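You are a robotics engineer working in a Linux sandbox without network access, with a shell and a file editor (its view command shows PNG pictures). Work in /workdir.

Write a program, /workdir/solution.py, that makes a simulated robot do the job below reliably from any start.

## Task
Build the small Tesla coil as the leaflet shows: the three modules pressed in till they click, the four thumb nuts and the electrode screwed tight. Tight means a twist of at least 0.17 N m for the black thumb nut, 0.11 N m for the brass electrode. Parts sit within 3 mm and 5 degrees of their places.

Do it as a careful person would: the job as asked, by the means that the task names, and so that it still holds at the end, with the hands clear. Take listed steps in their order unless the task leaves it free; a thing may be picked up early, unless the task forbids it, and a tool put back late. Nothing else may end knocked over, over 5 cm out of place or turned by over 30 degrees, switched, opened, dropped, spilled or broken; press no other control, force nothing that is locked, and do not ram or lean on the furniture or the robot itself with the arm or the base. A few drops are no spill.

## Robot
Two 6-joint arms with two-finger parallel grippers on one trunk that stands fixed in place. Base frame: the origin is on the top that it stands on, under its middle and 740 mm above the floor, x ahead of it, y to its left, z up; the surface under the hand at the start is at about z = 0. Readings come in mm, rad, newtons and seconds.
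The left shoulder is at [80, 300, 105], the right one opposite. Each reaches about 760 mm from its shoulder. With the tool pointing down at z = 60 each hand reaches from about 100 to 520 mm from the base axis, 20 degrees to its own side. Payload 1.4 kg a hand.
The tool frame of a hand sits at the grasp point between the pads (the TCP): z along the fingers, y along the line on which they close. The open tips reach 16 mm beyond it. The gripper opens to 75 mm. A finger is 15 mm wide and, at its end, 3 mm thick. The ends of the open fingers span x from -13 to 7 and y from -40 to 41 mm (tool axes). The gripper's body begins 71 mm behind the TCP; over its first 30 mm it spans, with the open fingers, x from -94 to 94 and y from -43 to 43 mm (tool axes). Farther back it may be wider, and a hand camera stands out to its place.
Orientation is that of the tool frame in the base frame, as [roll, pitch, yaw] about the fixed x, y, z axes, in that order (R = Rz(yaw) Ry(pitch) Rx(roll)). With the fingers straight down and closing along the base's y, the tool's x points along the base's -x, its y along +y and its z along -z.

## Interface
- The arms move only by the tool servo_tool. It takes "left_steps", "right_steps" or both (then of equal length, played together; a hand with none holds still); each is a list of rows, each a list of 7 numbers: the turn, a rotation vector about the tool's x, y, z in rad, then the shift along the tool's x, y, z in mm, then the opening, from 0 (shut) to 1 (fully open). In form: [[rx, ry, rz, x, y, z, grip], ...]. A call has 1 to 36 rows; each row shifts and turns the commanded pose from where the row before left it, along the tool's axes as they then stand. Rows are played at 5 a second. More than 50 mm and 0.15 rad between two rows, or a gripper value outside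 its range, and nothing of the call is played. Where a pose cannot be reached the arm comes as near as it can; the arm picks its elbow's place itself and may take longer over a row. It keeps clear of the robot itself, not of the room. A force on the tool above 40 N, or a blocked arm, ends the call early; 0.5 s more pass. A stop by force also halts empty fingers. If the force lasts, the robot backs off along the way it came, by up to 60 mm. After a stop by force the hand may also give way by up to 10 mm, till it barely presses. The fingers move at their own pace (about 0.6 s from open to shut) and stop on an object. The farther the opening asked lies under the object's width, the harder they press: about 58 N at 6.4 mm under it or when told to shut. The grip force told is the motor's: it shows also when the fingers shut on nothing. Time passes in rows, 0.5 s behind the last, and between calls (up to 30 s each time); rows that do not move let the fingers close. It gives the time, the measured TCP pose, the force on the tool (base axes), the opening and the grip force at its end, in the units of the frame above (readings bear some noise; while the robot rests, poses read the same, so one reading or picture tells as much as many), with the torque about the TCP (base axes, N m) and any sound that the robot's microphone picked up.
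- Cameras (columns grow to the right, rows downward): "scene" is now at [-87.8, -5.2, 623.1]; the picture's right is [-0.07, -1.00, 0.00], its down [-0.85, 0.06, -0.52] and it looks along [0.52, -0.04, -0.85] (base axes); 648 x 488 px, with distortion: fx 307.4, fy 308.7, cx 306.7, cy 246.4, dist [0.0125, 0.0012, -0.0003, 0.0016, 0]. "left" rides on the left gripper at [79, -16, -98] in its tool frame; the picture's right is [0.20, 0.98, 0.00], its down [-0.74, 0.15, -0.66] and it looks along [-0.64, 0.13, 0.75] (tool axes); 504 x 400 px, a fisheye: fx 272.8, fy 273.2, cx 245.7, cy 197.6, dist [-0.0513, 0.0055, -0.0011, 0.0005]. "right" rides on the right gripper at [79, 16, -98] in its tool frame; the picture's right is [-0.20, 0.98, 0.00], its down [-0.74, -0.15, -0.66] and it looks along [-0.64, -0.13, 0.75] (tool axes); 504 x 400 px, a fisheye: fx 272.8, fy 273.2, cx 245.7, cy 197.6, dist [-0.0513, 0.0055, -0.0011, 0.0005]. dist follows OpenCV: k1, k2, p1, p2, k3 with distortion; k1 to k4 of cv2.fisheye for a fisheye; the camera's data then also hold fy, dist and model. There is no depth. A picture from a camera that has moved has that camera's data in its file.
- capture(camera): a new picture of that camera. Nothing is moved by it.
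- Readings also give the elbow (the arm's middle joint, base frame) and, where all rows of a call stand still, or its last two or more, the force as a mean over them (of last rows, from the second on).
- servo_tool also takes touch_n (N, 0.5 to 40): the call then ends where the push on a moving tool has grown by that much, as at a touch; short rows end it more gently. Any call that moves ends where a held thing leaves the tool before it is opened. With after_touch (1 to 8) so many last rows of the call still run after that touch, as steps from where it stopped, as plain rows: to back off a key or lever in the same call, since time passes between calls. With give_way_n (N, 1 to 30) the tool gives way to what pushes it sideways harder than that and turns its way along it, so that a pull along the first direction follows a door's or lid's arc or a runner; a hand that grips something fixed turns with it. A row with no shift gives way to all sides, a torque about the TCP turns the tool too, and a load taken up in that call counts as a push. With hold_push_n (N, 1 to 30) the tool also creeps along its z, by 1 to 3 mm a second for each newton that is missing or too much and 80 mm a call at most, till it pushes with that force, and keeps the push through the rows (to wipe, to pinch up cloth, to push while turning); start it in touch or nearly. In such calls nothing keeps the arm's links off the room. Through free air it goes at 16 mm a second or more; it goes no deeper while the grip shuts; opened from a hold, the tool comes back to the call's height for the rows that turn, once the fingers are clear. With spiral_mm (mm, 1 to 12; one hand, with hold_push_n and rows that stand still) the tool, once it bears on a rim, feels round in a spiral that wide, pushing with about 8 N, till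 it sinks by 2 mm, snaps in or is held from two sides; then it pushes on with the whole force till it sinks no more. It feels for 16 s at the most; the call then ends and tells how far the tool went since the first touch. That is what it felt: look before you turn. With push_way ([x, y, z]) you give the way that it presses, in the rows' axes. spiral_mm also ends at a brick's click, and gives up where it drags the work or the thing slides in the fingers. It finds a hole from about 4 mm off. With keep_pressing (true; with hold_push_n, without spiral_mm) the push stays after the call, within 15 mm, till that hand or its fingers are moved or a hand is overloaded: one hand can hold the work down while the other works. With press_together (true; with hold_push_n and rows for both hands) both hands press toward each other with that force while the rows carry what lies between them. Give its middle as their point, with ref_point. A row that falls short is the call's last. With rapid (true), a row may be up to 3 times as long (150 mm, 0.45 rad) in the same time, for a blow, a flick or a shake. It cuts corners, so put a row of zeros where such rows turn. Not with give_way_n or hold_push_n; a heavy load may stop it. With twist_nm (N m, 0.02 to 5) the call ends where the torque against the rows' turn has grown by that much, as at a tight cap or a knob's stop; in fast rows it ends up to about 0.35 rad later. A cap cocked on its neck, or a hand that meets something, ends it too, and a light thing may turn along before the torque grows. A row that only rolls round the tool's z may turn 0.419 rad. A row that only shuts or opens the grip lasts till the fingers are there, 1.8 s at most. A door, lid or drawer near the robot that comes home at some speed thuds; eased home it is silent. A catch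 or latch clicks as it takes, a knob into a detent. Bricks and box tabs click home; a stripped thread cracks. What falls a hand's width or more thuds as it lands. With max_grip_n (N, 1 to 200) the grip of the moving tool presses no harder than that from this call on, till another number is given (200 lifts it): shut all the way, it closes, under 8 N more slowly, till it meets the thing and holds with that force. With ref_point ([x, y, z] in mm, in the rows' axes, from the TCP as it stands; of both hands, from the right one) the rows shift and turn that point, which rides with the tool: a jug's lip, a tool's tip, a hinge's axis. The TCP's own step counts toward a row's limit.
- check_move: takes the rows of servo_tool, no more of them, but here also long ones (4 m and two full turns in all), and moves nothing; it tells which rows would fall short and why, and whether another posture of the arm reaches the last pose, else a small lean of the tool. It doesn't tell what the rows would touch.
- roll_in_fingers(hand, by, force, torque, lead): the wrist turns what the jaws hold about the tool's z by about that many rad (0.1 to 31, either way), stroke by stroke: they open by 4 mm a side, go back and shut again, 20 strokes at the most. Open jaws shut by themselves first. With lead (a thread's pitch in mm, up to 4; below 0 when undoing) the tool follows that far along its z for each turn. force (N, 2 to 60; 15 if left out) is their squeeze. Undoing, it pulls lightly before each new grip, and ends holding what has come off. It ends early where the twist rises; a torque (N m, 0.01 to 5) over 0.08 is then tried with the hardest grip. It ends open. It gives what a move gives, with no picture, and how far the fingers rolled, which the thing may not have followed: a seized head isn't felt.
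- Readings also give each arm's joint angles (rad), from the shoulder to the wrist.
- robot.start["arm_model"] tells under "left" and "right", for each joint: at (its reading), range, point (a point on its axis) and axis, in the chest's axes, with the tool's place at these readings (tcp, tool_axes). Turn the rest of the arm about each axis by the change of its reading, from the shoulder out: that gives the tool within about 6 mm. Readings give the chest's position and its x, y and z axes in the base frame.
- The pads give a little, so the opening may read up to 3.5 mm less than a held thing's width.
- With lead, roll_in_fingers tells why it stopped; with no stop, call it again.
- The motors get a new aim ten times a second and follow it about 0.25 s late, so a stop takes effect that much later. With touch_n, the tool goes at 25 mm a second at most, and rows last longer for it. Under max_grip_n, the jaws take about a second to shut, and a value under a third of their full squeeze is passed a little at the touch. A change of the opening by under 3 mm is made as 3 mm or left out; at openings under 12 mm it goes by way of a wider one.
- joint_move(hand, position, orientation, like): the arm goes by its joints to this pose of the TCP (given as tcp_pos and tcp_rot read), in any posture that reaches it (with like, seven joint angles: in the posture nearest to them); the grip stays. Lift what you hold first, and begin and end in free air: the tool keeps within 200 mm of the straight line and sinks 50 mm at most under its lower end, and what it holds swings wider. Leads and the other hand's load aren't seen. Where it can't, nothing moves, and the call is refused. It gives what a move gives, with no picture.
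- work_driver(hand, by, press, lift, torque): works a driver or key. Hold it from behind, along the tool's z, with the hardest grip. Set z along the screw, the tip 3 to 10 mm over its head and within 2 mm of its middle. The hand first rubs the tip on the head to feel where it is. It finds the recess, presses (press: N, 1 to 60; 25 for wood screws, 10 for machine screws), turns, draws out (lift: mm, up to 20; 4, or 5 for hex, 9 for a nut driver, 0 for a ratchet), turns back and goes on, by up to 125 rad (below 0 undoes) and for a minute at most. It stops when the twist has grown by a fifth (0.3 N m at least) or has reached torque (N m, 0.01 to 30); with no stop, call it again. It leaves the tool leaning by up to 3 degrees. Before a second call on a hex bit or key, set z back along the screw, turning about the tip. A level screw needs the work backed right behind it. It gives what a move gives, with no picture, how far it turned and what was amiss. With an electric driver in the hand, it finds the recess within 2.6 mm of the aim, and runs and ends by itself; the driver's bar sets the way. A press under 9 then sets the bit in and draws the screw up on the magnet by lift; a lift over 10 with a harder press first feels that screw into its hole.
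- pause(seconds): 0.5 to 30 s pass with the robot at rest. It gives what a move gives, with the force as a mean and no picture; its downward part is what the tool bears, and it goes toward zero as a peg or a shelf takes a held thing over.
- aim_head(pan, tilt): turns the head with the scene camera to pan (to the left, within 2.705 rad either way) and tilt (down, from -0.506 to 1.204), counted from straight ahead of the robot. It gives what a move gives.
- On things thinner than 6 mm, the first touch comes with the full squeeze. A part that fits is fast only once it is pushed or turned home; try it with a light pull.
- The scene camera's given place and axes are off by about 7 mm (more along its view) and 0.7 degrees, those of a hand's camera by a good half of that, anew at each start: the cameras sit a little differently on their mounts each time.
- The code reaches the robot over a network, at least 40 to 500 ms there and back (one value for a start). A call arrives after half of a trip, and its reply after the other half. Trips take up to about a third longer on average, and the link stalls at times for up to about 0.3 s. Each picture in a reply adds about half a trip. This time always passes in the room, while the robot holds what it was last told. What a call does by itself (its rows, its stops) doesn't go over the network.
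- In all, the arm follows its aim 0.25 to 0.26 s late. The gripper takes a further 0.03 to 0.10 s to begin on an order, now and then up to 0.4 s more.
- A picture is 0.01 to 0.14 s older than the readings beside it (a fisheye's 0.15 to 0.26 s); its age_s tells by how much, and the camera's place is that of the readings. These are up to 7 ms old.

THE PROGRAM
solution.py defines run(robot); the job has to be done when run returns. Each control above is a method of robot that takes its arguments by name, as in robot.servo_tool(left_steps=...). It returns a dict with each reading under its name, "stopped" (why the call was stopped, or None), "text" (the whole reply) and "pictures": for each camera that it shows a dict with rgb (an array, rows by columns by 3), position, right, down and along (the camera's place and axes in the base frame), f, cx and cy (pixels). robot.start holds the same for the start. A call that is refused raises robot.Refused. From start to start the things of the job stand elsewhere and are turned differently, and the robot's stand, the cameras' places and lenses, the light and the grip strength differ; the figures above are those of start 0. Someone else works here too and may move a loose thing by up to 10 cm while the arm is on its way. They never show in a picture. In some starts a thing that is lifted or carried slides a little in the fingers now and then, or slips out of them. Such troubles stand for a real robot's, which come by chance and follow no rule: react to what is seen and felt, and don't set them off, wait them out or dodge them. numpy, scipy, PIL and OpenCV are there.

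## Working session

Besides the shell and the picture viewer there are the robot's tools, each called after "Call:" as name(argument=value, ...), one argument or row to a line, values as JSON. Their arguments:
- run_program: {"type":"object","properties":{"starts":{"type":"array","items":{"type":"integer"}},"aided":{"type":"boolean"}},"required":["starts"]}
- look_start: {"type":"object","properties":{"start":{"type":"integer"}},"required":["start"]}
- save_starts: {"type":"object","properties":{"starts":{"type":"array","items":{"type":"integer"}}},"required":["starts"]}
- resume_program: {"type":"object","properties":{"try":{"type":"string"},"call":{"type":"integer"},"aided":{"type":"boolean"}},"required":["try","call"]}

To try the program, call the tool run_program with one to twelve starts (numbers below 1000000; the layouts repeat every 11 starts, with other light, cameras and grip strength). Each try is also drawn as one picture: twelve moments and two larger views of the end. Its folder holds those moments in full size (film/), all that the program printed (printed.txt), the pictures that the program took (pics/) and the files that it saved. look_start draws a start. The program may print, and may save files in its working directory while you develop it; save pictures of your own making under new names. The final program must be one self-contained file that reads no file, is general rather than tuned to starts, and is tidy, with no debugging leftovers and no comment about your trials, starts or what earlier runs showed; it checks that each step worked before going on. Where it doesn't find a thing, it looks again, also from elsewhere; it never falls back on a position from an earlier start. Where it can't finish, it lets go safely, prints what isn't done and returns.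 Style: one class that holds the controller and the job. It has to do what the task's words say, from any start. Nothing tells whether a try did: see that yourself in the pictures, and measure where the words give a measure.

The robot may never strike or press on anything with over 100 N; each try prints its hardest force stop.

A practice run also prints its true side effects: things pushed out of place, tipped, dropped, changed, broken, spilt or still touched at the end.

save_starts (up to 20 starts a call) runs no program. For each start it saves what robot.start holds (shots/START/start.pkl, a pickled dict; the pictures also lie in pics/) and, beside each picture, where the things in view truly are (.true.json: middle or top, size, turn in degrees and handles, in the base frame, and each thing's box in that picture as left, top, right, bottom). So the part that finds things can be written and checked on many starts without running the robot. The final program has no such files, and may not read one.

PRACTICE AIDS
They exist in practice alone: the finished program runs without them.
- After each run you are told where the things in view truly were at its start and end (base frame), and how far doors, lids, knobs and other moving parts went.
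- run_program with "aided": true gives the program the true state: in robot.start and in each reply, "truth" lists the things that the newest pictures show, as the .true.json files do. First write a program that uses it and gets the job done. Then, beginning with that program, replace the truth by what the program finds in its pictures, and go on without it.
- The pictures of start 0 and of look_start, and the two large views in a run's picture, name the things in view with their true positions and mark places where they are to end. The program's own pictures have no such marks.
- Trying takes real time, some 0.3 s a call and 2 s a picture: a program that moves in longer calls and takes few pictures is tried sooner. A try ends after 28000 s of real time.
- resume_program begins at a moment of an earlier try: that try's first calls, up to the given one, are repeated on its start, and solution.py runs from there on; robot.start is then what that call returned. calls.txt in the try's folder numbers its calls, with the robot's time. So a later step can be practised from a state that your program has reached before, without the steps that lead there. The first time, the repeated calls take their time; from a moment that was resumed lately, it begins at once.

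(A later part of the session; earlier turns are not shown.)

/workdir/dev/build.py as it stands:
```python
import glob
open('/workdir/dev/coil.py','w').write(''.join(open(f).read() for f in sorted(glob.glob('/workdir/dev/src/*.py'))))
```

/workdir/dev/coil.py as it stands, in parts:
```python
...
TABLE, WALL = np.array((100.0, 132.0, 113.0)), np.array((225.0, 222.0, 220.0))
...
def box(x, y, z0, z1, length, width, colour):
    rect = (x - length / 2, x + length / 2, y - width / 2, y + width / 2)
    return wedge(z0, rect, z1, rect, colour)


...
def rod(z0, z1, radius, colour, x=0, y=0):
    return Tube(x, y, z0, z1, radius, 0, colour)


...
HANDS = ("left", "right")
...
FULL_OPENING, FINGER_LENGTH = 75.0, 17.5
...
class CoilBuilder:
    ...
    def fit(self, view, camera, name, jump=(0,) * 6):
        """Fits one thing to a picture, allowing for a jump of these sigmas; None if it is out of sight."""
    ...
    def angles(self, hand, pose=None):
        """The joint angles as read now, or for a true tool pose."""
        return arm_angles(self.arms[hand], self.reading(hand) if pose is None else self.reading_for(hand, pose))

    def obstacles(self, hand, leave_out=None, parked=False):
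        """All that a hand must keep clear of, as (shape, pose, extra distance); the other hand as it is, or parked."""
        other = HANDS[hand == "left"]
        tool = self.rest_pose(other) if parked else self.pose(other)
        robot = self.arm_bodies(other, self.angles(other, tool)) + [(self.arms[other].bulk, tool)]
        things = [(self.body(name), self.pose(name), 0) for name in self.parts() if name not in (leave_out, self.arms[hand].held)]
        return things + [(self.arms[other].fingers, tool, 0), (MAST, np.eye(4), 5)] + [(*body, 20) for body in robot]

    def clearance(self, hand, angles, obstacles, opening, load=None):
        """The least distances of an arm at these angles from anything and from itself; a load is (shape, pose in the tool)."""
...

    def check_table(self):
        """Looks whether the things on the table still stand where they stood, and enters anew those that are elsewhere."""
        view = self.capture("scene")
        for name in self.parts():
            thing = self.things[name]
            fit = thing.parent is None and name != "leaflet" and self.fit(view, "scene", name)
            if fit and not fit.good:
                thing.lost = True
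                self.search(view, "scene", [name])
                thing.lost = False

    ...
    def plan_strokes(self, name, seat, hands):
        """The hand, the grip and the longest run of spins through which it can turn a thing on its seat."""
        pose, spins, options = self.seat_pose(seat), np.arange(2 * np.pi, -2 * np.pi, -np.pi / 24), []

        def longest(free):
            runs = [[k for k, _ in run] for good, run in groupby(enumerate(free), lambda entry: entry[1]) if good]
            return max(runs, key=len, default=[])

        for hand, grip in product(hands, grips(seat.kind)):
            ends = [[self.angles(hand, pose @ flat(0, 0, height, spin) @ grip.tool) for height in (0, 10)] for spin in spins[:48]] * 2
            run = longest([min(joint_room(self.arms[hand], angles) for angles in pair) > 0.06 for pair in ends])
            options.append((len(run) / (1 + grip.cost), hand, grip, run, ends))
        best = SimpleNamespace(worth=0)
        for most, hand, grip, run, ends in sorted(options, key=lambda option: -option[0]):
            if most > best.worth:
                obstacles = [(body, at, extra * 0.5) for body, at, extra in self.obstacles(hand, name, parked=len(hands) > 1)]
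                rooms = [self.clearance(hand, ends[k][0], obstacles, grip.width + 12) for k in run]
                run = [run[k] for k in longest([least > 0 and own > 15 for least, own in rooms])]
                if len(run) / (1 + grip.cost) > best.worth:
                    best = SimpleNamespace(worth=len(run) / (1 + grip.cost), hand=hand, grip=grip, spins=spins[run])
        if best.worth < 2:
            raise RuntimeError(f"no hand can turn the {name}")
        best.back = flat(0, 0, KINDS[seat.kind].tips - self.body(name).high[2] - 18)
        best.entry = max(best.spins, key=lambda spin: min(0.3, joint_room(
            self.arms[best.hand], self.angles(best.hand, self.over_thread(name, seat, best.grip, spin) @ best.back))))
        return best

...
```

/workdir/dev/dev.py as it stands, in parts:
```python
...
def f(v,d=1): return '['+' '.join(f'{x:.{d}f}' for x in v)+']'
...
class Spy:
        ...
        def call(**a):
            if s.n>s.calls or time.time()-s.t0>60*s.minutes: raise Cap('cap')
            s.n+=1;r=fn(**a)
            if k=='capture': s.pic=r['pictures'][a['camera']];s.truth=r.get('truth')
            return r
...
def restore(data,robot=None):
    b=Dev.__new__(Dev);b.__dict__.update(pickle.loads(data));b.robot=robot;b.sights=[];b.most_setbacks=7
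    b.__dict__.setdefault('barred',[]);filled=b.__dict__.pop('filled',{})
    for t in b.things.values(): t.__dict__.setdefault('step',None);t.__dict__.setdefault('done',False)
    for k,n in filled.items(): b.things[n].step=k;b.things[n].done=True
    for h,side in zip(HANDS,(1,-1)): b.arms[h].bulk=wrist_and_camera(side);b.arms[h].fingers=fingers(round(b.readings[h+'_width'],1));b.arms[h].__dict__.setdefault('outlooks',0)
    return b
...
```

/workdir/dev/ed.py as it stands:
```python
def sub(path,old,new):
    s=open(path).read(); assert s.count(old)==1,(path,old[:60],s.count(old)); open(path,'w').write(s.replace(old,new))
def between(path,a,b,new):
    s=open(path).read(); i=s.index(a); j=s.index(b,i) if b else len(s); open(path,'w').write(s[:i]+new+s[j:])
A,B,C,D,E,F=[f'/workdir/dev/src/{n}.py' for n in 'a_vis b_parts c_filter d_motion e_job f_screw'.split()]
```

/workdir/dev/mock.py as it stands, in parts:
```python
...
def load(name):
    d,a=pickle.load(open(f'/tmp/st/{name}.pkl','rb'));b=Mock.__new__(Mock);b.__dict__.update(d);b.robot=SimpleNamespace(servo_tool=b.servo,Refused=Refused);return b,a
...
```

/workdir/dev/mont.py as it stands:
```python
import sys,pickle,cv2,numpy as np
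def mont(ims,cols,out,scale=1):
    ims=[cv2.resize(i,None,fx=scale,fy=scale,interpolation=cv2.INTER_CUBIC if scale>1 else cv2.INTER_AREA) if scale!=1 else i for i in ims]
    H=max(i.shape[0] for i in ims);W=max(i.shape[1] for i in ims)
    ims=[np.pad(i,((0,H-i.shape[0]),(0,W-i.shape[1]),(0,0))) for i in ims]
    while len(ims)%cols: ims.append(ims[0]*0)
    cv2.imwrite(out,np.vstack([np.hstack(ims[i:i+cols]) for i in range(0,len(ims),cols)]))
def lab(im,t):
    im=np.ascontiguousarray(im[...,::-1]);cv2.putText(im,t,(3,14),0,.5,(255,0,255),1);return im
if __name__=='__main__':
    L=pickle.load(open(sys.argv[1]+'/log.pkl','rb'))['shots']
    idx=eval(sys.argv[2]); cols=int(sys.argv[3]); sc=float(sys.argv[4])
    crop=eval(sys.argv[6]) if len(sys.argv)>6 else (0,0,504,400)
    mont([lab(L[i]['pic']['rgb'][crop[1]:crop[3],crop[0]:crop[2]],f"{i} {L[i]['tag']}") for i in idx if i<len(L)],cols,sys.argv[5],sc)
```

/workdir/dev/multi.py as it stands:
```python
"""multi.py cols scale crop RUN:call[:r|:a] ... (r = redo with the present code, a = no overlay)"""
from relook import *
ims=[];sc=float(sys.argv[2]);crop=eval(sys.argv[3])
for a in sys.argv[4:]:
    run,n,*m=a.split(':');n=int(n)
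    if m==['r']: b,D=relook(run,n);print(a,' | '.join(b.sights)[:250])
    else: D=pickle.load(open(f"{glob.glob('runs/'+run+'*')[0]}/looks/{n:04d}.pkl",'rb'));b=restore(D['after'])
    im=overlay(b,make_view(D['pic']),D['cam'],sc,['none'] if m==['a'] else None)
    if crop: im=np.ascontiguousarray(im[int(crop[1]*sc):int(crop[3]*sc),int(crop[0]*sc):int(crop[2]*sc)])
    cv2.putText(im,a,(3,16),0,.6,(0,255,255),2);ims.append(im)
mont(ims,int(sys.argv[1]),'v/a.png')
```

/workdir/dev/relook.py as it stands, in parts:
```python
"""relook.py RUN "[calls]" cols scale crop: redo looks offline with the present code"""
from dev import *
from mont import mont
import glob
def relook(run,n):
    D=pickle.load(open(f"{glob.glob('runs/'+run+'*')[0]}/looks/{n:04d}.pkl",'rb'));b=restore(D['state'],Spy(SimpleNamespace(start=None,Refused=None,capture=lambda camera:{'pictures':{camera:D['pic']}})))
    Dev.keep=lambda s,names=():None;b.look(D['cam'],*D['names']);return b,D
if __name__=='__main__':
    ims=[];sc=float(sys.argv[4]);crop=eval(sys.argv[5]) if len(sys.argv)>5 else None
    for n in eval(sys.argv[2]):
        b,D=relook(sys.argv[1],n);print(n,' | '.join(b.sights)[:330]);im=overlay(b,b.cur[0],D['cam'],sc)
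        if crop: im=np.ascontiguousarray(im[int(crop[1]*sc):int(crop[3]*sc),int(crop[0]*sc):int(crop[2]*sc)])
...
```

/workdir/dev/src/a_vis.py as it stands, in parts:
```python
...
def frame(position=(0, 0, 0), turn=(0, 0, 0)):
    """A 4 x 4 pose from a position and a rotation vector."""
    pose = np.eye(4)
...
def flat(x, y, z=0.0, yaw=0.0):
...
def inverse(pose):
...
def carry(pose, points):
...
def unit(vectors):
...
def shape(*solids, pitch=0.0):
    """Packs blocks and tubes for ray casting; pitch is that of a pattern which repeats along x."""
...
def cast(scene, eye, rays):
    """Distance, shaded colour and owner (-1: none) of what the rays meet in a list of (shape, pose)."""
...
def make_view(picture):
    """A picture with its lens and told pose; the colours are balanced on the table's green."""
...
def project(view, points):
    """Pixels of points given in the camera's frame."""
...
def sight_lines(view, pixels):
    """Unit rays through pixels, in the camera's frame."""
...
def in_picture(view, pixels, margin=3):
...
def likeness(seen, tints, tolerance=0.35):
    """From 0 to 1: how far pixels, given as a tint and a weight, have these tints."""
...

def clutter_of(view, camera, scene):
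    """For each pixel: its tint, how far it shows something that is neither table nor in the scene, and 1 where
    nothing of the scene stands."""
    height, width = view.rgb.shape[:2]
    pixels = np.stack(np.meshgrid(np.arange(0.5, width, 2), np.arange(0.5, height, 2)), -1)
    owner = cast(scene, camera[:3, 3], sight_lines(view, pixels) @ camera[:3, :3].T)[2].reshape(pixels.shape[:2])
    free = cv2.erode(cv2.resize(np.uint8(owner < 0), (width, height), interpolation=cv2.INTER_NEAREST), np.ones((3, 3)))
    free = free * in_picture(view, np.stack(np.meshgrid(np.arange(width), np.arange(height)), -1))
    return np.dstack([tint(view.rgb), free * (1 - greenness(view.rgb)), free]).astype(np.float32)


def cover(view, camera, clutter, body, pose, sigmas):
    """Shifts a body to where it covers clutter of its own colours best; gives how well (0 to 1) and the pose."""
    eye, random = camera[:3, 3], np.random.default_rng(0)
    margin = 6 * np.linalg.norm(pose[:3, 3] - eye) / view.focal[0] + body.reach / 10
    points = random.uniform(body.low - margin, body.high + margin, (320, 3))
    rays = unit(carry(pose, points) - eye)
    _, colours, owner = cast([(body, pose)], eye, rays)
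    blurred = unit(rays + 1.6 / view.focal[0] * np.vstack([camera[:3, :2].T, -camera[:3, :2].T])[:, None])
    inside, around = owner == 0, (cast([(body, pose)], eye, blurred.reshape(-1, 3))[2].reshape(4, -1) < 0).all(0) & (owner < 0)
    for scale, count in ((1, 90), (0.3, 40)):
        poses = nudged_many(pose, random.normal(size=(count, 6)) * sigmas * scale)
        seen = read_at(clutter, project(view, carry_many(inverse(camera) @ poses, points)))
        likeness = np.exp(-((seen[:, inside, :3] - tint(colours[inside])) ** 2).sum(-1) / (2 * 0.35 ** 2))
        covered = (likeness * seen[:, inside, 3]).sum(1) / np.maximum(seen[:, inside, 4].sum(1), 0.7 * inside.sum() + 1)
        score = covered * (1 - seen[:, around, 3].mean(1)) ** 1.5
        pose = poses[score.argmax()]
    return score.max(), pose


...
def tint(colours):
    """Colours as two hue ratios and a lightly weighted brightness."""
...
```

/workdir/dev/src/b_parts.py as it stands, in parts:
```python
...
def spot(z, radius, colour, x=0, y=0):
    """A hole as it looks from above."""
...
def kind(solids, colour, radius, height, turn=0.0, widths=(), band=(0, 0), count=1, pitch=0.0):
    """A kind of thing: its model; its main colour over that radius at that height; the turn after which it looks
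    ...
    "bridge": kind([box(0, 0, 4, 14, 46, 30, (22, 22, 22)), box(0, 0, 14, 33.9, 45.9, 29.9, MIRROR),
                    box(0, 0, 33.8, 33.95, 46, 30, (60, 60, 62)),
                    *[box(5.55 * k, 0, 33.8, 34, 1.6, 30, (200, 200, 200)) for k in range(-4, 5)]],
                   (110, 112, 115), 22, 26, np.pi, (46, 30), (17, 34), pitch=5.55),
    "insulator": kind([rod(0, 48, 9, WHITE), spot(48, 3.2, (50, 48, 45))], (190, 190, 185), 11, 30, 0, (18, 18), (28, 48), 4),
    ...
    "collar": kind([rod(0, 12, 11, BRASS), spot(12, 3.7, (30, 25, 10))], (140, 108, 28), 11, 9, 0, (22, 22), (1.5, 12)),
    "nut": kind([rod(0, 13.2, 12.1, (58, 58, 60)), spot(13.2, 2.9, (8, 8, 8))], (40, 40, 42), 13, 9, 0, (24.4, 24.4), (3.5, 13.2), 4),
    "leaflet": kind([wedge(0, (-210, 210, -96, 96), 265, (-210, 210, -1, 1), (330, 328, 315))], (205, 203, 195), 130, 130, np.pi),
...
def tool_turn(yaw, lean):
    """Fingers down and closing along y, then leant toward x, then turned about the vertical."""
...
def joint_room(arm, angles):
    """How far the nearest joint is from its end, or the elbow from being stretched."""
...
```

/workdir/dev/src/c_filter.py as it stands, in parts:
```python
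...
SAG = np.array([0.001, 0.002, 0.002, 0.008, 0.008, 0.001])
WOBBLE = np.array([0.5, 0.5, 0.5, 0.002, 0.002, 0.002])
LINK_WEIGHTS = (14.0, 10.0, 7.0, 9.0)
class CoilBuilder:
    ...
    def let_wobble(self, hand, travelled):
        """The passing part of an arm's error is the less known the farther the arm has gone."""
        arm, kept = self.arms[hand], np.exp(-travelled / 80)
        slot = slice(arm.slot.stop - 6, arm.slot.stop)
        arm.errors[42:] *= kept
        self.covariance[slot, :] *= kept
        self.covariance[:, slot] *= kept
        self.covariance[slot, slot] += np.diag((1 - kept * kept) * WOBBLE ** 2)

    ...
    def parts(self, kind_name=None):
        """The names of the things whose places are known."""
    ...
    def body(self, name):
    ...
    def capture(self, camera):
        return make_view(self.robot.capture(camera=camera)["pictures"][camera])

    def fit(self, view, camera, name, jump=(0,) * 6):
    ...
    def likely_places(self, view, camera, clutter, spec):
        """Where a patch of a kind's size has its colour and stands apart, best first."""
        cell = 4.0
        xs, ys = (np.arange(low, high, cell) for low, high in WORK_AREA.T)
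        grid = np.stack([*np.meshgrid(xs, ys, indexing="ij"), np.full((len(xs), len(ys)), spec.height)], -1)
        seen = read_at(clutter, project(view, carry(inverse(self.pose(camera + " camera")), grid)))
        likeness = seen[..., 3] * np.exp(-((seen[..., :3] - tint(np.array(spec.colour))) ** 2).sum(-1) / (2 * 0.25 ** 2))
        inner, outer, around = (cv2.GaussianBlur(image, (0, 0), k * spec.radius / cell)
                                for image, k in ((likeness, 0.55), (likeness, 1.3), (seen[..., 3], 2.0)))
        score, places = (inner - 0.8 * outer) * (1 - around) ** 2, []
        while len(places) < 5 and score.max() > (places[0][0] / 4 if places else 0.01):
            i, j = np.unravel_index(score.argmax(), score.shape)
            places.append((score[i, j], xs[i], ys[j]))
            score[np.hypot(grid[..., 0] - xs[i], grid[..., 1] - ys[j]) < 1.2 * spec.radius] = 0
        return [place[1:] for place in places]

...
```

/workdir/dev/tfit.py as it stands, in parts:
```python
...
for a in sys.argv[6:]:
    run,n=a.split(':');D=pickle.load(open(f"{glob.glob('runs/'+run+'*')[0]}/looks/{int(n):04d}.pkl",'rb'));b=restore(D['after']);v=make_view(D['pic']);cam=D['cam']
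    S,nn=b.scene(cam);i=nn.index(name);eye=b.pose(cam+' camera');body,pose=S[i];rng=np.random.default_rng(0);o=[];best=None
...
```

```bash
cd /workdir; cat > /tmp/e2.py <<'E'
import sys; sys.path.insert(0,'/workdir/dev')
from ed import *
sub(B,"box(5.55 * k,","box(5.65 * k,"); sub(B,"pitch=5.55","pitch=5.65")
sub(B,"box(0, 0, 33.8, 33.95, 46, 30,","box(0, 0, 33.8, 33.95, 46.6, 30,")
sub(C,"WOBBLE = np.array([0.5, 0.5, 0.5, 0.002, 0.002, 0.002])","WOBBLE = np.array([1.0, 1.0, 1.0, 0.004, 0.004, 0.004])")
sub(C,"np.exp(-travelled / 80)","np.exp(-travelled / 200)")
between(A,"def clutter_of(","def cover(",'''def owners_of(view, camera, scene, coarse):
    """For each pixel, to within so many: the colour and the owner of what it should show."""
    height, width = view.rgb.shape[:2]
    pixels = np.stack(np.meshgrid(*[np.arange((coarse - 1) / 2, size, coarse) for size in (width, height)]), -1)
    _, colours, owner = cast(scene, camera[:3, 3], sight_lines(view, pixels) @ camera[:3, :3].T)
    return [image.reshape(*pixels.shape[:2], *image.shape[1:]).repeat(coarse, 0).repeat(coarse, 1)[:height, :width]
            for image in (colours, owner)]


def clutter_of(view, camera, scene, bearers=(), colour=TABLE):
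    """For each pixel: its tint; how far it shows something that is neither table nor in the scene, or something of
    the given colour on one of the scene's bearers; and 1 where such a thing could be seen."""
    expected, owner = owners_of(view, camera, scene, 2)
    inside = in_picture(view, np.stack(np.meshgrid(*map(np.arange, owner.shape[::-1])), -1))
    free, borne = cv2.erode(np.uint8(owner < 0), np.ones((3, 3))) * inside, np.isin(owner, bearers) * inside
    odd = likeness(view.hues, tint(np.array(colour))) - likeness(view.hues, tint(np.nan_to_num(expected))) > 0.15
    odd = cv2.morphologyEx(np.uint8(odd * borne), cv2.MORPH_OPEN, np.ones((3, 3)))
    return np.dstack([view.hues[..., :3], free * view.hues[..., 3] + odd, free + borne]).astype(np.float32)


''')
sub(A,'''        likeness = np.exp(-((seen[:, inside, :3] - tint(colours[inside])) ** 2).sum(-1) / (2 * 0.35 ** 2))
        covered = (likeness * seen[:, inside, 3]).sum(1) / np.maximum(''','''        covered = likeness(seen[:, inside], tint(colours[inside])).sum(1) / np.maximum(''')
sub(C,'''        return make_view(self.robot.capture(camera=camera)["pictures"][camera])
''','''        view = make_view(self.robot.capture(camera=camera)["pictures"][camera])
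        if camera in HANDS:  # the fingers are not to be taken for dark things
            own = [(self.arms[camera].fingers, self.pose(camera))]
            view.hues[..., 3] *= owners_of(view, self.pose(camera + " camera"), own, 4)[1] < 0
        return view
''')
sub(C,'''        likeness = seen[..., 3] * np.exp(-((seen[..., :3] - tint(np.array(spec.colour))) ** 2).sum(-1) / (2 * 0.25 ** 2))
''','''        like = likeness(seen, tint(np.array(spec.colour)), 0.25)
''')
sub(C,"((likeness, 0.55), (likeness, 1.3)","((like, 0.55), (like, 1.3)")
sub(E,'''    def check_table(self):''','''    def viewpoints(self, spot, distance):
        """A hand and two poses, well apart, from which its camera sees a spot."""
        options = []
        for hand, lean, yaw in product(HANDS, (0, 0.35, 0.7), np.arange(0, 6.28, np.pi / 6)):
            pose = frame(spot) @ tool_turn(yaw, lean) @ flat(0, 0, -distance)
            room = joint_room(self.arms[hand], self.angles(hand, pose))
            if room > 0.04:
                options.append((lean + 0.1 / room, hand, pose, carry(pose, self.things[hand + " camera"].local[:3, 3])))
        things, chosen = [(self.body(name), self.pose(name)) for name in self.parts()], []
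        for _, hand, pose, eye in sorted(options, key=lambda option: option[0]):
            if chosen and (hand != chosen[0][0] or np.linalg.norm(eye - chosen[0][2]) < 100):
                continue
            if cast(things, eye, unit(spot - eye)[None])[0][0] > np.linalg.norm(spot - eye) - 10 and min(self.clearance(
                    hand, self.angles(hand, pose), self.obstacles(hand, parked=True), FULL_OPENING)) > 15:
                chosen.append((hand, pose, eye))
        return [choice[:2] for choice in chosen[:2]]

    def check_table(self):''')
sub(E,"            if fit and not fit.good:\n","            if fit and not fit.good and fit.fill < 0.5:\n")
sub(D,'''        things = [(self.body(name), self.pose(name), 0) for name in self.parts() if name not in (leave_out, self.arms[hand].held)]
''','''        things = [(self.body(name), self.pose(name), 10 * (name == "secondary" and not self.things[name].parent))
                  for name in self.parts() if name not in (leave_out, self.arms[hand].held)]
''')
sub(F,"obstacles = [(body, at, extra * 0.5) for","obstacles = [(body, at, min(extra, 10)) for")
E
python3 /tmp/e2.py; python3 dev/build.py; python3 dev/tre.py nut 028_start2 028_start4 028_start5 | grep -E " H |NO" | cut -c1-200 | awk 'length>150' | head -50
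```

```text
start2 214 H nut4 m0.38 f0.82 n72 s2.9 [1.0 1.0 2.8][-0.4 0.6 0.0] | nut4~W m0.38 f0.85 n75 s1.1 [2.8 2.3 0.8][-0.7 1.2 0.0] D [-0.0 -0.0 -0.0][0.0 -0.0 -0.0]
start2 216 H nut4 m0.28 f0.78 n78 s0.5 [0.1 0.1 0.1][-0.0 0.0 -0.0] | nut4~W m0.36 f0.79 n68 s1.2 [0.2 0.1 -4.1][-2.0 3.5 -0.0] D [-2.4 -1.2 6.8][6.7 -11.9 0.0]
start2 218 H nut4 m0.55 f0.68 n92 s1.0 [0.5 0.3 -0.3][0.1 0.0 -0.0] | nut4~W m0.70 f0.72 n46 s1.6 [0.4 0.4 2.7][-4.9 8.7 -0.1] D [-0.0 0.0 0.0][0.0 0.0 -0.0]
start2 268 H nut2 m0.49 f0.82 n100 s0.4 [0.1 0.1 -0.3][0.1 0.2 0.0] | nut2~W m0.63 f0.83 n98 s1.9 [4.4 -3.1 -4.5][-0.2 -0.3 0.0] D [-0.0 -0.1 -0.0][0.0 0.0 -0.0]
start2 270 H nut2 m0.49 f0.83 n103 s0.2 [0.1 -0.1 -0.0][0.1 0.1 -0.0] | nut2~W m0.56 f0.83 n99 s1.3 [2.9 -2.3 -2.8][0.8 0.9 0.0] D [0.0 0.0 -0.0][-0.0 0.0 0.0]
start2 272 H nut2 m0.48 f0.80 n104 s0.1 [0.0 -0.0 -0.0][-0.0 -0.1 0.0] | nut2~W m0.55 f0.80 n98 s1.2 [2.9 -2.6 -3.1][-1.2 -1.3 0.0] D [0.0 0.0 0.0][0.0 0.0 0.0]
start2 317 - nut1!NO m0.00 f0.00 n129 s0.0 [0.0 0.0 0.0][0.0 -0.0 -0.0] | nut1~W m0.75 f0.81 n130 s5.6 [25.2 75.8 0.1][0.0 0.0 -0.0] D [25.9 75.2 0.0][-0.0 0.0 -0.0]
start2 331 H nut1 m0.46 f0.76 n101 s1.2 [-0.3 0.8 0.5][0.1 -0.2 0.0] | nut1~W m0.46 f0.75 n101 s1.2 [0.3 1.1 1.5][4.8 -4.5 0.1] D [0.2 0.2 -0.0][0.0 0.0 -0.0]
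start2 333 H nut1 m0.45 f0.77 n105 s0.2 [-0.0 0.0 0.1][0.2 -0.2 -0.0] | nut1~W m0.50 f0.75 n104 s1.1 [0.5 0.3 1.8][4.4 -3.9 -0.0] D [0.0 0.0 0.0][0.0 0.0 0.0]
start2 342 H nut1 m0.53 f0.63 n100 s1.2 [0.8 0.8 -0.5][0.6 -0.9 0.0] | nut1~W m0.58 f0.66 n96 s1.6 [1.8 1.7 -4.8][-1.0 1.1 -0.0] D [0.0 -0.0 0.0][0.0 -0.0 0.0]
start2 344 H nut1 m0.59 f0.71 n100 s1.2 [-0.0 0.1 -0.7][0.3 -0.4 0.0] | nut1~W m0.63 f0.74 n99 s1.0 [0.8 0.8 -2.7][1.4 -2.1 -0.0] D [0.0 0.0 0.0][0.0 -0.0 -0.0]
start2 346 H nut1 m0.56 f0.69 n100 s0.7 [-0.0 0.0 -0.3][0.1 -0.2 0.0] | nut1~W m0.59 f0.72 n100 s1.0 [1.0 1.0 -2.2][1.9 -3.0 -0.0] D [0.0 0.0 0.0][0.0 0.0 0.0]
start2 363 H nut3 m0.53 f0.86 n106 s1.1 [0.2 0.0 -0.5][0.9 1.0 0.0] | nut3~W m0.56 f0.86 n103 s0.8 [1.7 -1.2 -1.6][1.2 1.4 0.0] D [0.0 0.0 -0.0][0.0 0.0 -0.0]
start2 366 H nut3 m0.56 f0.86 n104 s0.4 [0.1 -0.1 -0.1][0.2 0.2 0.0] | nut3~W m0.59 f0.86 n100 s0.4 [0.7 -0.5 -0.6][0.4 0.5 0.0] D [0.0 -0.0 0.0][-0.0 0.0 0.0]
start2 368 H nut3 m0.55 f0.86 n105 s0.3 [0.1 -0.0 -0.1][0.1 0.1 0.0] | nut3~W m0.55 f0.87 n103 s0.3 [0.4 -0.3 -0.3][0.3 0.3 0.0] D [0.0 0.0 0.0][0.0 0.0 0.0]
start2 419 H nut1 m0.41 f0.82 n106 s0.8 [0.4 -0.6 0.3][0.4 0.3 -0.0] | nut1~W m0.56 f0.84 n101 s2.5 [4.3 -4.9 -5.0][-5.6 -3.3 -0.0] D [0.0 0.0 0.0][0.0 0.0 0.0]
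start2 421 H nut1 m0.43 f0.83 n108 s0.5 [0.1 0.1 -0.2][0.4 0.2 0.0] | nut1~W m0.53 f0.82 n96 s1.4 [1.5 -2.3 -0.7][-7.0 -4.3 -0.0] D [0.0 0.0 0.0][0.0 0.0 0.0]
start2 423 H nut1 m0.42 f0.83 n110 s0.3 [0.0 -0.1 -0.1][0.2 0.1 -0.0] | nut1~W m0.54 f0.82 n97 s1.7 [2.0 -3.0 -1.2][-8.0 -4.9 -0.0] D [0.0 0.0 0.0][0.0 0.0 0.0]
start4 204 H nut4 m0.46 f0.83 n108 s2.3 [1.2 0.6 2.1][-0.2 0.6 0.0] | nut4~W m0.48 f0.83 n104 s0.6 [1.5 0.7 1.7][-0.7 1.8 0.0] D [0.0 -0.0 0.0][0.0 -0.0 -0.0]
start4 206 H nut4 m0.48 f0.80 n107 s0.1 [0.0 0.0 0.0][-0.0 0.1 0.0] | nut4~W m0.50 f0.81 n102 s0.4 [0.9 0.3 -0.6][0.1 0.2 0.0] D [-0.0 -0.0 0.0][0.0 -0.0 -0.0]
start4 209 H nut4 m0.44 f0.79 n114 s0.1 [-0.0 0.0 -0.0][0.0 0.0 0.0] | nut4~W m0.49 f0.80 n106 s0.6 [-0.5 -0.3 -0.3][-1.5 3.5 0.0] D [0.0 0.0 0.0][0.0 0.0 0.0]
start4 259 H nut3 m0.47 f0.86 n104 s0.8 [0.1 0.1 -0.3][0.7 0.7 -0.0] | nut3~W m0.48 f0.86 n103 s0.4 [-0.2 0.4 -0.1][1.6 1.5 0.0] D [0.0 -0.0 -0.0][0.0 0.0 0.0]
start4 261 H nut3 m0.41 f0.87 n105 s0.4 [-0.0 0.0 0.2][0.0 0.0 0.0] | nut3~W m0.44 f0.85 n99 s0.6 [-0.2 0.1 0.8][-2.9 -2.3 -0.0] D [0.0 -0.0 -0.0][0.0 0.0 0.0]
start4 263 H nut3 m0.41 f0.87 n105 s0.3 [-0.1 0.1 0.1][-0.1 -0.1 -0.0] | nut3~W m0.45 f0.86 n98 s0.6 [-0.1 0.1 0.7][-3.0 -2.5 -0.0] D [0.0 0.0 0.0][0.0 0.0 0.0]
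start4 311 H nut1 m0.35 f0.80 n103 s0.6 [-0.3 -0.4 -0.2][0.1 -0.1 0.0] | nut1~W m0.52 f0.77 n102 s2.0 [2.2 0.3 1.0][4.7 -11.2 -0.0] D [-2.4 -0.7 -1.2][-4.6 11.1 0.0]
start4 313 H nut1 m0.52 f0.80 n102 s0.4 [-0.1 0.0 0.4][-0.0 -0.5 -0.0] | nut1~W m0.56 f0.82 n97 s0.4 [0.1 0.1 -0.3][-0.2 -0.3 -0.0] D [0.0 0.0 0.0][0.0 0.0 0.0]
start4 316 H nut1 m0.51 f0.80 n105 s0.3 [0.0 -0.0 0.1][-0.0 -0.3 0.0] | nut1~W m0.59 f0.82 n97 s0.7 [0.7 0.1 -2.6][-0.7 1.5 0.0] D [0.0 0.0 0.0][0.0 0.0 0.0]
start4 321 H nut1 m0.51 f0.81 n102 s0.3 [-0.0 -0.0 0.0][-0.1 -0.2 -0.0] | nut1~W m0.58 f0.83 n92 s0.4 [0.2 -0.0 -0.8][-0.4 0.3 0.0] D [-0.0 -0.0 0.0][0.0 -0.0 0.0]
start4 323 H nut1 m0.53 f0.82 n105 s0.3 [0.1 0.0 -0.1][-0.1 -0.2 -0.0] | nut1~W m0.57 f0.84 n100 s0.3 [0.3 0.0 -0.7][-0.3 0.2 0.0] D [0.0 0.0 0.0][0.0 0.0 0.0]
start4 325 H nut1 m0.52 f0.80 n106 s0.4 [0.0 -0.1 0.1][-0.0 -0.1 -0.0] | nut1~W m0.58 f0.82 n99 s0.3 [0.3 0.0 -0.9][-0.3 0.3 0.0] D [0.0 0.0 0.0][0.0 0.0 0.0]
start4 331 H nut1 m0.49 f0.80 n105 s0.4 [-0.0 0.1 0.1][-0.1 -0.1 -0.0] | nut1~W m0.50 f0.80 n103 s0.4 [-0.1 0.0 0.2][-0.2 -0.1 -0.0] D [0.0 0.0 0.0][0.0 0.0 0.0]
start4 333 H nut1 m0.51 f0.80 n107 s0.3 [0.0 -0.0 0.1][-0.0 -0.2 -0.0] | nut1~W m0.56 f0.81 n99 s0.3 [0.0 -0.0 -0.2][-0.3 0.1 0.0] D [0.0 0.0 0.0][0.0 0.0 0.0]
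start4 335 H nut1 m0.51 f0.79 n107 s0.2 [-0.0 -0.0 0.1][-0.0 -0.2 -0.0] | nut1~W m0.54 f0.80 n103 s0.3 [0.1 0.0 -0.6][-0.2 0.1 -0.0] D [0.0 0.0 0.0][0.0 0.0 0.0]
start4 343 H nut1 m0.56 f0.78 n105 s0.4 [-0.2 -0.1 0.2][-0.0 0.2 0.0] | nut1~W m0.68 f0.80 n99 s1.4 [0.5 -0.5 -4.0][0.4 3.8 0.0] D [0.0 0.0 0.0][0.0 0.0 0.0]
start4 345 H nut1 m0.57 f0.78 n105 s0.2 [-0.0 -0.0 -0.1][-0.1 0.1 0.0] | nut1~W m0.66 f0.78 n101 s1.1 [0.6 -0.3 -3.8][0.4 3.2 0.0] D [0.0 0.0 0.0][0.0 0.0 0.0]
start4 347 H nut1 m0.49 f0.76 n107 s0.3 [-0.0 0.0 0.3][-0.1 -0.0 -0.0] | nut1~W m0.52 f0.76 n104 s0.4 [-0.0 0.1 0.3][-0.2 -0.1 -0.0] D [0.0 0.0 0.0][0.0 0.0 0.0]
start4 361 H nut1 m0.37 f0.79 n108 s0.4 [0.0 0.2 0.2][0.1 -0.3 -0.0] | nut1~W m0.50 f0.76 n105 s1.9 [3.1 1.1 -0.1][4.6 -10.9 -0.1] D [-0.0 -0.1 0.0][-0.0 0.0 0.0]
start4 364 H nut1 m0.35 f0.79 n109 s0.4 [-0.1 -0.1 0.1][0.1 -0.2 0.0] | nut1~W m0.47 f0.76 n104 s2.0 [2.7 0.9 0.5][4.9 -11.8 -0.1] D [0.0 0.0 0.0][0.0 0.0 0.0]
start4 367 H nut1 m0.36 f0.79 n109 s0.3 [-0.1 -0.1 0.1][0.1 -0.1 0.0] | nut1~W m0.47 f0.77 n105 s1.9 [2.8 0.9 0.3][4.7 -11.3 -0.0] D [0.0 0.0 0.0][0.0 0.0 0.0]
start4 413 H nut2 m0.43 f0.79 n105 s0.2 [-0.0 -0.1 0.1][0.1 0.0 -0.0] | nut2~W m0.60 f0.79 n99 s2.1 [1.2 -4.7 -1.7][-10.8 -1.5 0.1] D [-0.0 -0.0 -0.0][-0.0 -0.0 0.0]
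start4 416 H nut2 m0.42 f0.82 n105 s0.2 [0.0 0.0 -0.0][0.2 0.0 -0.0] | nut2~W m0.52 f0.81 n99 s0.9 [0.2 -1.4 0.1][-5.7 -0.7 -0.0] D [-0.0 0.0 -0.0][0.0 -0.0 0.0]
start4 419 H nut2 m0.42 f0.82 n107 s0.3 [0.0 0.1 -0.0][0.2 0.1 -0.0] | nut2~W m0.52 f0.80 n100 s1.0 [0.2 -1.6 0.1][-6.7 -0.8 -0.0] D [0.0 0.0 0.0][0.0 0.0 0.0]
start5 246 H nut3 m0.53 f0.87 n101 s1.5 [0.4 -0.6 1.2][0.8 0.4 0.0] | nut3~W m0.55 f0.87 n93 s0.6 [0.7 -1.4 0.9][1.0 0.7 0.0] D [-0.0 0.0 0.0][0.0 0.0 0.0]
start5 249 H nut3 m0.52 f0.86 n93 s0.3 [0.0 -0.0 -0.0][0.1 0.1 -0.0] | nut3~W m0.53 f0.87 n93 s0.3 [0.4 -0.7 -0.3][0.4 0.4 -0.0] D [0.0 -0.0 -0.0][-0.0 0.0 0.0]
start5 251 H nut3 m0.49 f0.87 n98 s0.4 [-0.0 -0.1 -0.0][0.1 0.1 -0.0] | nut3~W m0.51 f0.88 n93 s0.4 [0.5 -1.1 -0.5][0.3 0.3 -0.0] D [0.0 0.0 0.0][0.0 0.0 0.0]
start5 304 H nut4 m0.45 f0.80 n112 s1.1 [0.6 -0.6 0.5][0.6 0.5 -0.0] | nut4~W m0.59 f0.80 n99 s1.8 [4.2 -4.3 -3.5][-0.5 -0.3 0.0] D [0.0 0.0 0.0][0.0 0.0 0.0]
start5 307 H nut4 m0.48 f0.83 n109 s0.3 [0.1 -0.1 -0.1][0.2 0.2 0.0] | nut4~W m0.53 f0.82 n101 s0.6 [1.2 -1.4 -1.5][-0.1 0.1 0.0] D [0.0 -0.0 -0.0][0.0 0.0 -0.0]
start5 310 H nut4 m0.46 f0.83 n108 s0.3 [-0.0 0.0 -0.1][-0.1 -0.0 -0.0] | nut4~W m0.50 f0.82 n101 s0.7 [1.5 -1.7 -1.8][-1.0 -0.7 0.0] D [0.0 0.0 0.0][0.0 0.0 0.0]
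start5 315 H nut4 m0.46 f0.83 n112 s0.2 [-0.0 0.1 -0.1][-0.0 0.1 0.0] | nut4~W m0.54 f0.81 n99 s1.2 [2.6 -2.7 -2.9][-0.2 -0.1 0.0] D [-0.1 0.1 0.1][-0.0 -0.0 -0.0]
start5 317 H nut4 m0.47 f0.81 n112 s0.3 [0.1 -0.2 -0.1][0.0 0.1 0.0] | nut4~W m0.55 f0.80 n100 s0.7 [1.3 -1.4 -1.4][-0.7 -0.2 -0.0] D [0.0 -0.0 -0.0][-0.0 -0.0 0.0]
```

```bash
cd /workdir; cat > dev/tnut.py <<'E'
from relook import *
L=[]
for run in('028_start2','028_start4','028_start5'):
    for p in sorted(glob.glob(f'runs/{run}/looks/*.pkl')):
        D=pickle.load(open(p,'rb'));n=[n for n in D['names'] if n.startswith('nut')]
        if n and not(run[-1]=='4' and 311<=int(p[-8:-4])<=350): L.append((D,n[0]))
S={'H':[],'T':[],'S':[]}
for D,n in L:
    b=restore(D['after']);p=b.things[n].parent;S['H' if p in HANDS else 'S' if p else 'T'].append((b,make_view(D['pic']),D['cam'],n))
for k in S: S[k]=S[k][::max(1,len(S[k])//16)]
for z0,top,r,hub in [(0,13.2,12.1,0),(2,13.2,12.1,7),(3,13.2,12.1,7),(4,13.2,12.1,7),(3,13.2,12.1,9),(3,13.2,12.4,7),(3,13.2,11.8,7),(0,12,12.1,0)]:
    KINDS['nut'].body=shape(rod(z0,top,r,(58,58,60)),*([rod(0,z0,hub,(58,58,60))] if hub else []),spot(top,2.9,(8,8,8)))
    out=[]
    for k,V in S.items():
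        R=np.array([(t.match,t.strain,t.step[2]) for b,v,cam,n in V for t in [b.fit(v,cam,n,(.7,.7,.7,0,0,0))] if t]);out.append(k+f(R.mean(0),2))
    print(z0,top,r,hub,*out)
E
python3 dev/tnut.py; cat > dev/tcrop.py <<'E'
"""tcrop.py name size cols RUN:call..."""
from relook import *
ims=[]
for a in sys.argv[4:]:
    run,n=a.split(':');D=pickle.load(open(f"{glob.glob('runs/'+run+'*')[0]}/looks/{int(n):04d}.pkl",'rb'));b=restore(D['after']);v=make_view(D['pic']);name=sys.argv[1].replace('_',' ');S=int(sys.argv[2])
    c=project(v,carry(inverse(b.pose(D['cam']+' camera'))@b.pose(name),b.body(name).middle))
    im=cv2.getRectSubPix((255*np.clip(v.rgb/255,0,1)**.55).astype(np.uint8),(S,S),tuple(map(float,c)));ims.append(cv2.resize(im,(380,380),interpolation=cv2.INTER_CUBIC)[...,::-1].copy())
mont(ims,int(sys.argv[3]),'v/a.png')
E
python3 dev/tcrop.py nut_4 70 4 028_start2:206 028_start2:210 028_start2:216 028_start2:223
```

```text
0 13.2 12.1 0 H[0.47 0.35 -0.15] T[0.59 0.18 -0.05] S[0.39 0.27 -0.08]
2 13.2 12.1 7 H[0.57 0.68 -0.39] T[0.63 0.26 -0.11] S[0.40 0.32 -0.09]
3 13.2 12.1 7 H[0.59 0.86 -0.57] T[0.65 0.41 -0.18] S[0.41 0.33 -0.09]
4 13.2 12.1 7 H[0.58 0.54 -0.18] T[0.65 0.21 -0.02] S[0.40 0.27 -0.09]
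3 13.2 12.1 9 H[0.58 0.86 -0.55] T[0.65 0.42 -0.18] S[0.41 0.33 -0.09]
3 13.2 12.4 7 H[0.58 0.88 -0.54] T[0.64 0.58 -0.32] S[0.40 0.49 -0.24]
3 13.2 11.8 7 H[0.58 0.64 -0.24] T[0.65 0.30 0.10] S[0.41 0.34 0.08]
0 12 12.1 0 H[0.52 1.12 0.35] T[0.61 1.01 0.46] S[0.40 0.99 0.49]
```

View /workdir/v/a.png

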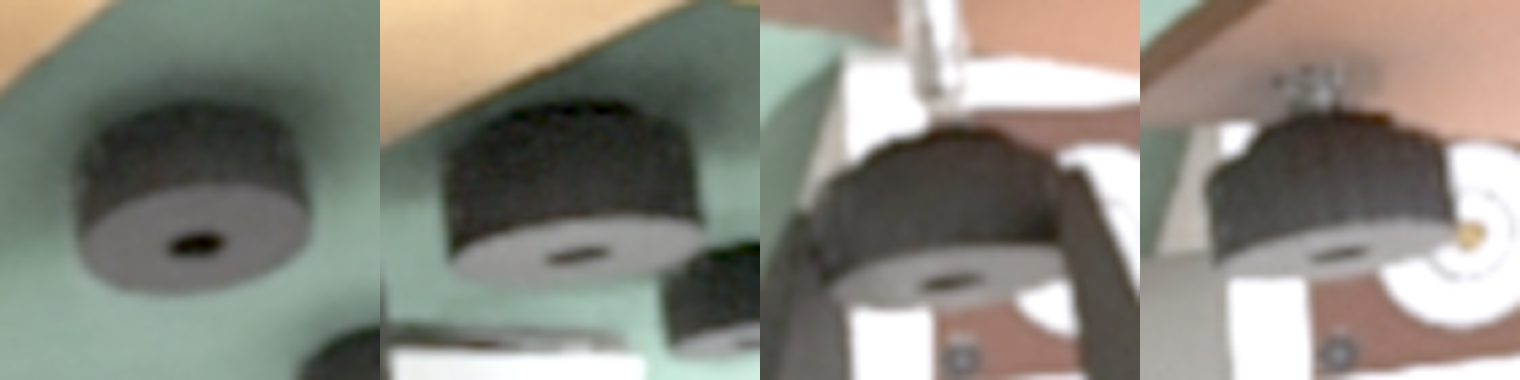

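```bash
cd /workdir; python3 - <<'E'
import sys; sys.path.insert(0,'/workdir/dev')
from ed import *
sub(B,'kind([rod(0, 13.2, 12.1, (58, 58, 60)), spot(13.2, 2.9, (8, 8, 8))], (40, 40, 42), 13, 9, 0, (24.4, 24.4), (3.5, 13.2), 4),','kind([rod(0, 3.7, 8.3, (58, 58, 60)), rod(3.7, 13.1, 12, (58, 58, 60)), spot(13.1, 2.9, (8, 8, 8))],\n                (40, 40, 42), 13, 9, 0, (24.4, 24.4), (3.5, 13.2), 4),')
E
python3 dev/build.py; sed -n '/^#49[7-9] /p;/^#5[0-4][0-9] /p' runs/028_start5/log.txt | grep -E "LOOK|LOWER" | cut -c1-330; python3 dev/multi.py 3 1.05 None 028_start5:501 028_start5:512 028_start5:519 028_start5:532 028_start5:541 028_start5:581
```

```text
#497 t1117 LOOK scene : 
#499 t1121 LOOK right secondary : rig m0.89 n134 s0.2 [-0.0 -0.0 -0.0][-0.0 0.0 -0.0] | sec m0.70 n151 s1.5 [-3.6 -0.9 -0.5][0.0 -0.0 0.0] | tor m0.56 n60 s1.4 [-0.9 0.2 -0.6][0.0 0.1 -0.0]
#501 t1123 LOOK right secondary : rig m0.88 n134 s0.1 [-0.0 -0.0 -0.0][-0.0 0.0 -0.0] | sec m0.70 n192 s1.8 [0.7 1.2 -0.3][-0.1 -0.1 0.0] | dec m0.90 n21 s2.5 [-1.5 -0.7 -0.1][-0.1 0.0 0.2] | tor m0.54 n64 s0.9 [0.2 0.4 0.1][0.0 -0.0 0.0]
#503 t1127 LOOK right secondary : rig m0.88 n133 s0.3 [-0.0 -0.0 -0.0][-0.0 0.0 -0.0] | sec m0.56 n288 s1.7 [1.2 0.2 -0.4][-0.1 -0.0 -0.0] | sec~W m0.56 n288 s1.2 [1.3 0.2 -0.5][-0.1 0.0 0.0] | dec m0.86 n68 s2.4 [-1.0 0.7 -0.1][-0.0 -0.0 -0.0] | nut3 m0.61 n112 s2.3 [-0.1 0.1 -0.8]
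#508 t1133 LOOK right deck secondary : dec m0.68 n81 s1.0 [0.2 -1.1 0.1][-0.0 -0.0 -0.1] | sec m0.51 n265 s3.3 [1.6 0.1 -1.8][0.6 -1.7 -0.0] | sec~W m0.56 n255 s2.1 [2.7 0.6 -3.9][-0.3 -0.5 -0.0] | bas m0.41 n28 s0.1 [-0.0 0.0 0.0][0.0 -0.0 0.0] | pri m0.65 n93 s0.6 [-0.2 0.0 -0.1] | rac m0.40 n98 s0.6 [0.4 0.2 0.2] | tor m0.53 
#511 t1136 LOOK right deck secondary : dec m0.68 n79 s0.7 [0.2 0.0 0.2][-0.0 -0.0 -0.0] | sec m0.52 n262 s0.7 [0.2 0.1 -0.0][-0.0 -0.1 -0.0] | sec~W m0.54 n258 s0.5 [0.7 0.4 -1.2][-0.5 0.6 0.0] | bas m0.52 n38 s0.5 [0.1 0.1 0.1][0.0 -0.0 -0.0] | pri m0.50 n124 s0.9 [0.3 -0.0 0.1] | rac m0.37 n100 s0.7 [0.3 0.2 0.2]
#514 t1138 LOOK right deck secondary : dec m0.70 n80 s0.2 [0.0 -0.1 0.0][-0.0 0.0 0.0] | sec m0.53 n263 s0.5 [0.1 0.0 -0.1][-0.1 0.0 -0.0] | sec~W m0.55 n258 s0.5 [0.4 0.2 -0.8][-0.4 0.4 0.0] | bas m0.50 n39 s0.1 [0.0 0.0 0.0][0.0 0.0 -0.0] | pri m0.54 n127 s0.8 [0.1 -0.1 0.1] | rac m0.39 n104 s0.6 [0.3 0.1 0.2]
#517 t1144 LOWER secondary [-0.2 0.4 22.4] -> [-0.9 2.1 -1.5] tilt [0.3 0.4 0.0] True
#519 t1146 LOOK right secondary : rig m0.83 n137 s0.2 [0.0 -0.0 0.0][-0.0 -0.0 0.0] | sec m0.52 n125 s2.4 [-0.9 -0.3 -3.1][0.0 -0.2 0.0] | dec m0.77 n50 s0.5 [0.2 0.2 0.2][0.0 -0.0 0.0] | bas m0.43 n24 s0.3 [-0.1 0.0 0.0][-0.0 -0.0 0.0] | pri m0.63 n29 s0.2 [-0.1 -0.0 0.0] | rac m0.45 n92 s0.4 [0.3 -0.0 -0.0] | tor m0.57 n52 s0.
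#520 t1146 LOOK scene : 
#522 t1152 LOOK right collar : rig m0.88 n140 s0.2 [0.0 0.0 0.0][-0.0 0.0 0.0] | col m0.66 n144 s1.0 [-1.2 -1.1 -0.5][-0.0 -0.1 -0.0] | tor m0.47 n74 s1.6 [-0.3 -0.2 -1.2][-0.1 0.1 0.0]
#524 t1154 LOOK right collar : rig m0.87 n140 s0.2 [0.0 0.0 0.0][0.0 0.0 0.0] | col m0.62 n143 s0.5 [0.5 -0.2 -0.1][-0.0 -0.1 -0.0] | col~W m0.62 n143 s0.4 [0.6 -0.2 -0.1][-0.0 -0.1 -0.0] | tor m0.32 n74 s1.0 [0.1 -0.3 -0.5][-0.1 0.0 -0.0]
#526 t1156 LOOK right collar : rig m0.84 n140 s0.1 [0.0 0.0 -0.0][0.0 -0.0 0.0] | col m0.51 n143 s2.1 [-0.1 1.2 -0.3][-0.0 -0.0 0.0] | col~W m0.50 n143 s0.2 [-0.6 1.5 -0.0][0.0 -0.0 -0.0] | tor!NO m0.11 n46 s0.2 [-0.1 0.1 -0.0][-0.0 0.0 0.0] | ele m0.62 n100 s1.0 [0.3 -0.2 0.4]
#531 t1166 LOOK right secondary collar : sec m0.49 n136 s0.6 [-0.5 0.6 0.0][-0.0 -0.0 0.0] | col m0.74 n112 s1.2 [0.8 0.8 0.3][-0.5 0.3 -0.0] | dec m0.83 n57 s1.1 [0.5 0.2 0.1][0.0 -0.1 0.1] | bas!NO m0.20 n16 s0.1 [-0.0 0.0 0.0][0.0 0.0 -0.0] | pri m0.54 n31 s0.4 [-0.2 -0.0 0.1] | rac m0.43 n92 s0.4 [0.2 0.2 0.2] | tor m0.58 n5
#533 t1167 LOOK right secondary collar : sec m0.51 n137 s0.3 [0.1 0.1 -0.1][0.0 0.0 -0.0] | col m0.73 n110 s0.5 [0.2 0.3 -0.2][0.3 -0.1 0.0] | dec m0.80 n66 s0.4 [0.1 0.1 0.0][0.0 -0.0 0.0] | bas m0.41 n24 s0.3 [0.0 0.1 0.0][0.0 0.0 -0.0] | pri m0.61 n61 s0.5 [-0.1 -0.1 0.1] | rac m0.42 n93 s0.4 [0.2 0.1 0.2] | tor m0.57 n53 s0.
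#535 t1168 LOOK right secondary collar : sec m0.51 n135 s0.4 [0.1 0.0 0.0][0.0 0.0 0.0] | col m0.72 n112 s0.4 [0.1 0.2 -0.1][0.2 -0.1 0.0] | dec m0.80 n67 s0.3 [0.1 0.1 0.0][0.0 -0.0 -0.0] | bas m0.39 n24 s0.2 [0.0 0.0 0.0][0.0 0.0 -0.0] | pri m0.59 n63 s0.6 [-0.2 -0.1 0.0] | rac m0.41 n93 s0.4 [0.0 0.1 0.2] | tor m0.57 n53 s0.3
#539 t1192 LOWER collar [0.1 0.0 27.3] -> [5.3 0.1 3.3] tilt [0.7 -5.8 0.0] True
#541 t1194 LOOK right collar : rig m0.78 n147 s0.2 [-0.0 -0.0 0.0][-0.0 -0.0 -0.0] | col m0.63 n109 s3.3 [1.5 -0.3 3.6][0.0 0.1 -0.0] | dec m0.84 n51 s1.4 [-0.3 -0.6 -0.3][-0.1 0.0 -0.1] | sec m0.62 n103 s0.4 [0.0 -0.1 -0.1][0.0 -0.0 0.0] | rac m0.43 n94 s0.4 [0.3 0.0 0.1] | tor m0.58 n49 s0.8 [-0.2 -0.5 0.1]
#542 t1194 LOOK scene : 
#544 t1203 LOOK right toroid : rig m0.76 n150 s0.4 [0.0 0.0 -0.0][-0.0 -0.0 0.0] | tor m0.53 n91 s0.6 [-0.2 -1.4 -0.2][-0.0 0.0 -0.0] | tor~W m0.53 n91 s0.5 [-0.2 -1.4 -0.3][-0.0 0.0 -0.0] | bas!NO m0.02 n16 s0.0 [0.0 0.0 -0.0][0.0 -0.0 0.0]
#546 t1205 LOOK right toroid : rig m0.74 n149 s0.5 [0.0 0.0 -0.0][-0.0 -0.0 0.0] | tor m0.52 n102 s0.5 [0.4 0.0 -0.2][-0.0 0.0 -0.0] | tor~W m0.53 n102 s0.5 [0.5 0.2 -0.2][-0.0 0.0 -0.0]
#548 t1207 LOOK right toroid : rig m0.67 n151 s0.3 [0.0 0.0 -0.0][-0.0 -0.0 0.0] | tor m0.51 n121 s0.6 [-0.2 -0.2 -0.3][-0.0 0.0 -0.0] | tor~W m0.51 n121 s0.4 [-0.3 -0.1 -0.2][-0.0 0.0 -0.0]Traceback (most recent call last):
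  File "/workdir/dev/multi.py", line 7, in <module>
    else: D=pickle.load(open(f"{glob.glob('runs/'+run+'*')[0]}/looks/{n:04d}.pkl",'rb'));b=restore(D['after'])
                        ~~~~^^^^^^^^^^^^^^^^^^^^^^^^^^^^^^^^^^^^^^^^^^^^^^^^^^^^^^^^^^^
FileNotFoundError: [Errno 2] No such file or directory: 'runs/028_start5/looks/0512.pkl'
```

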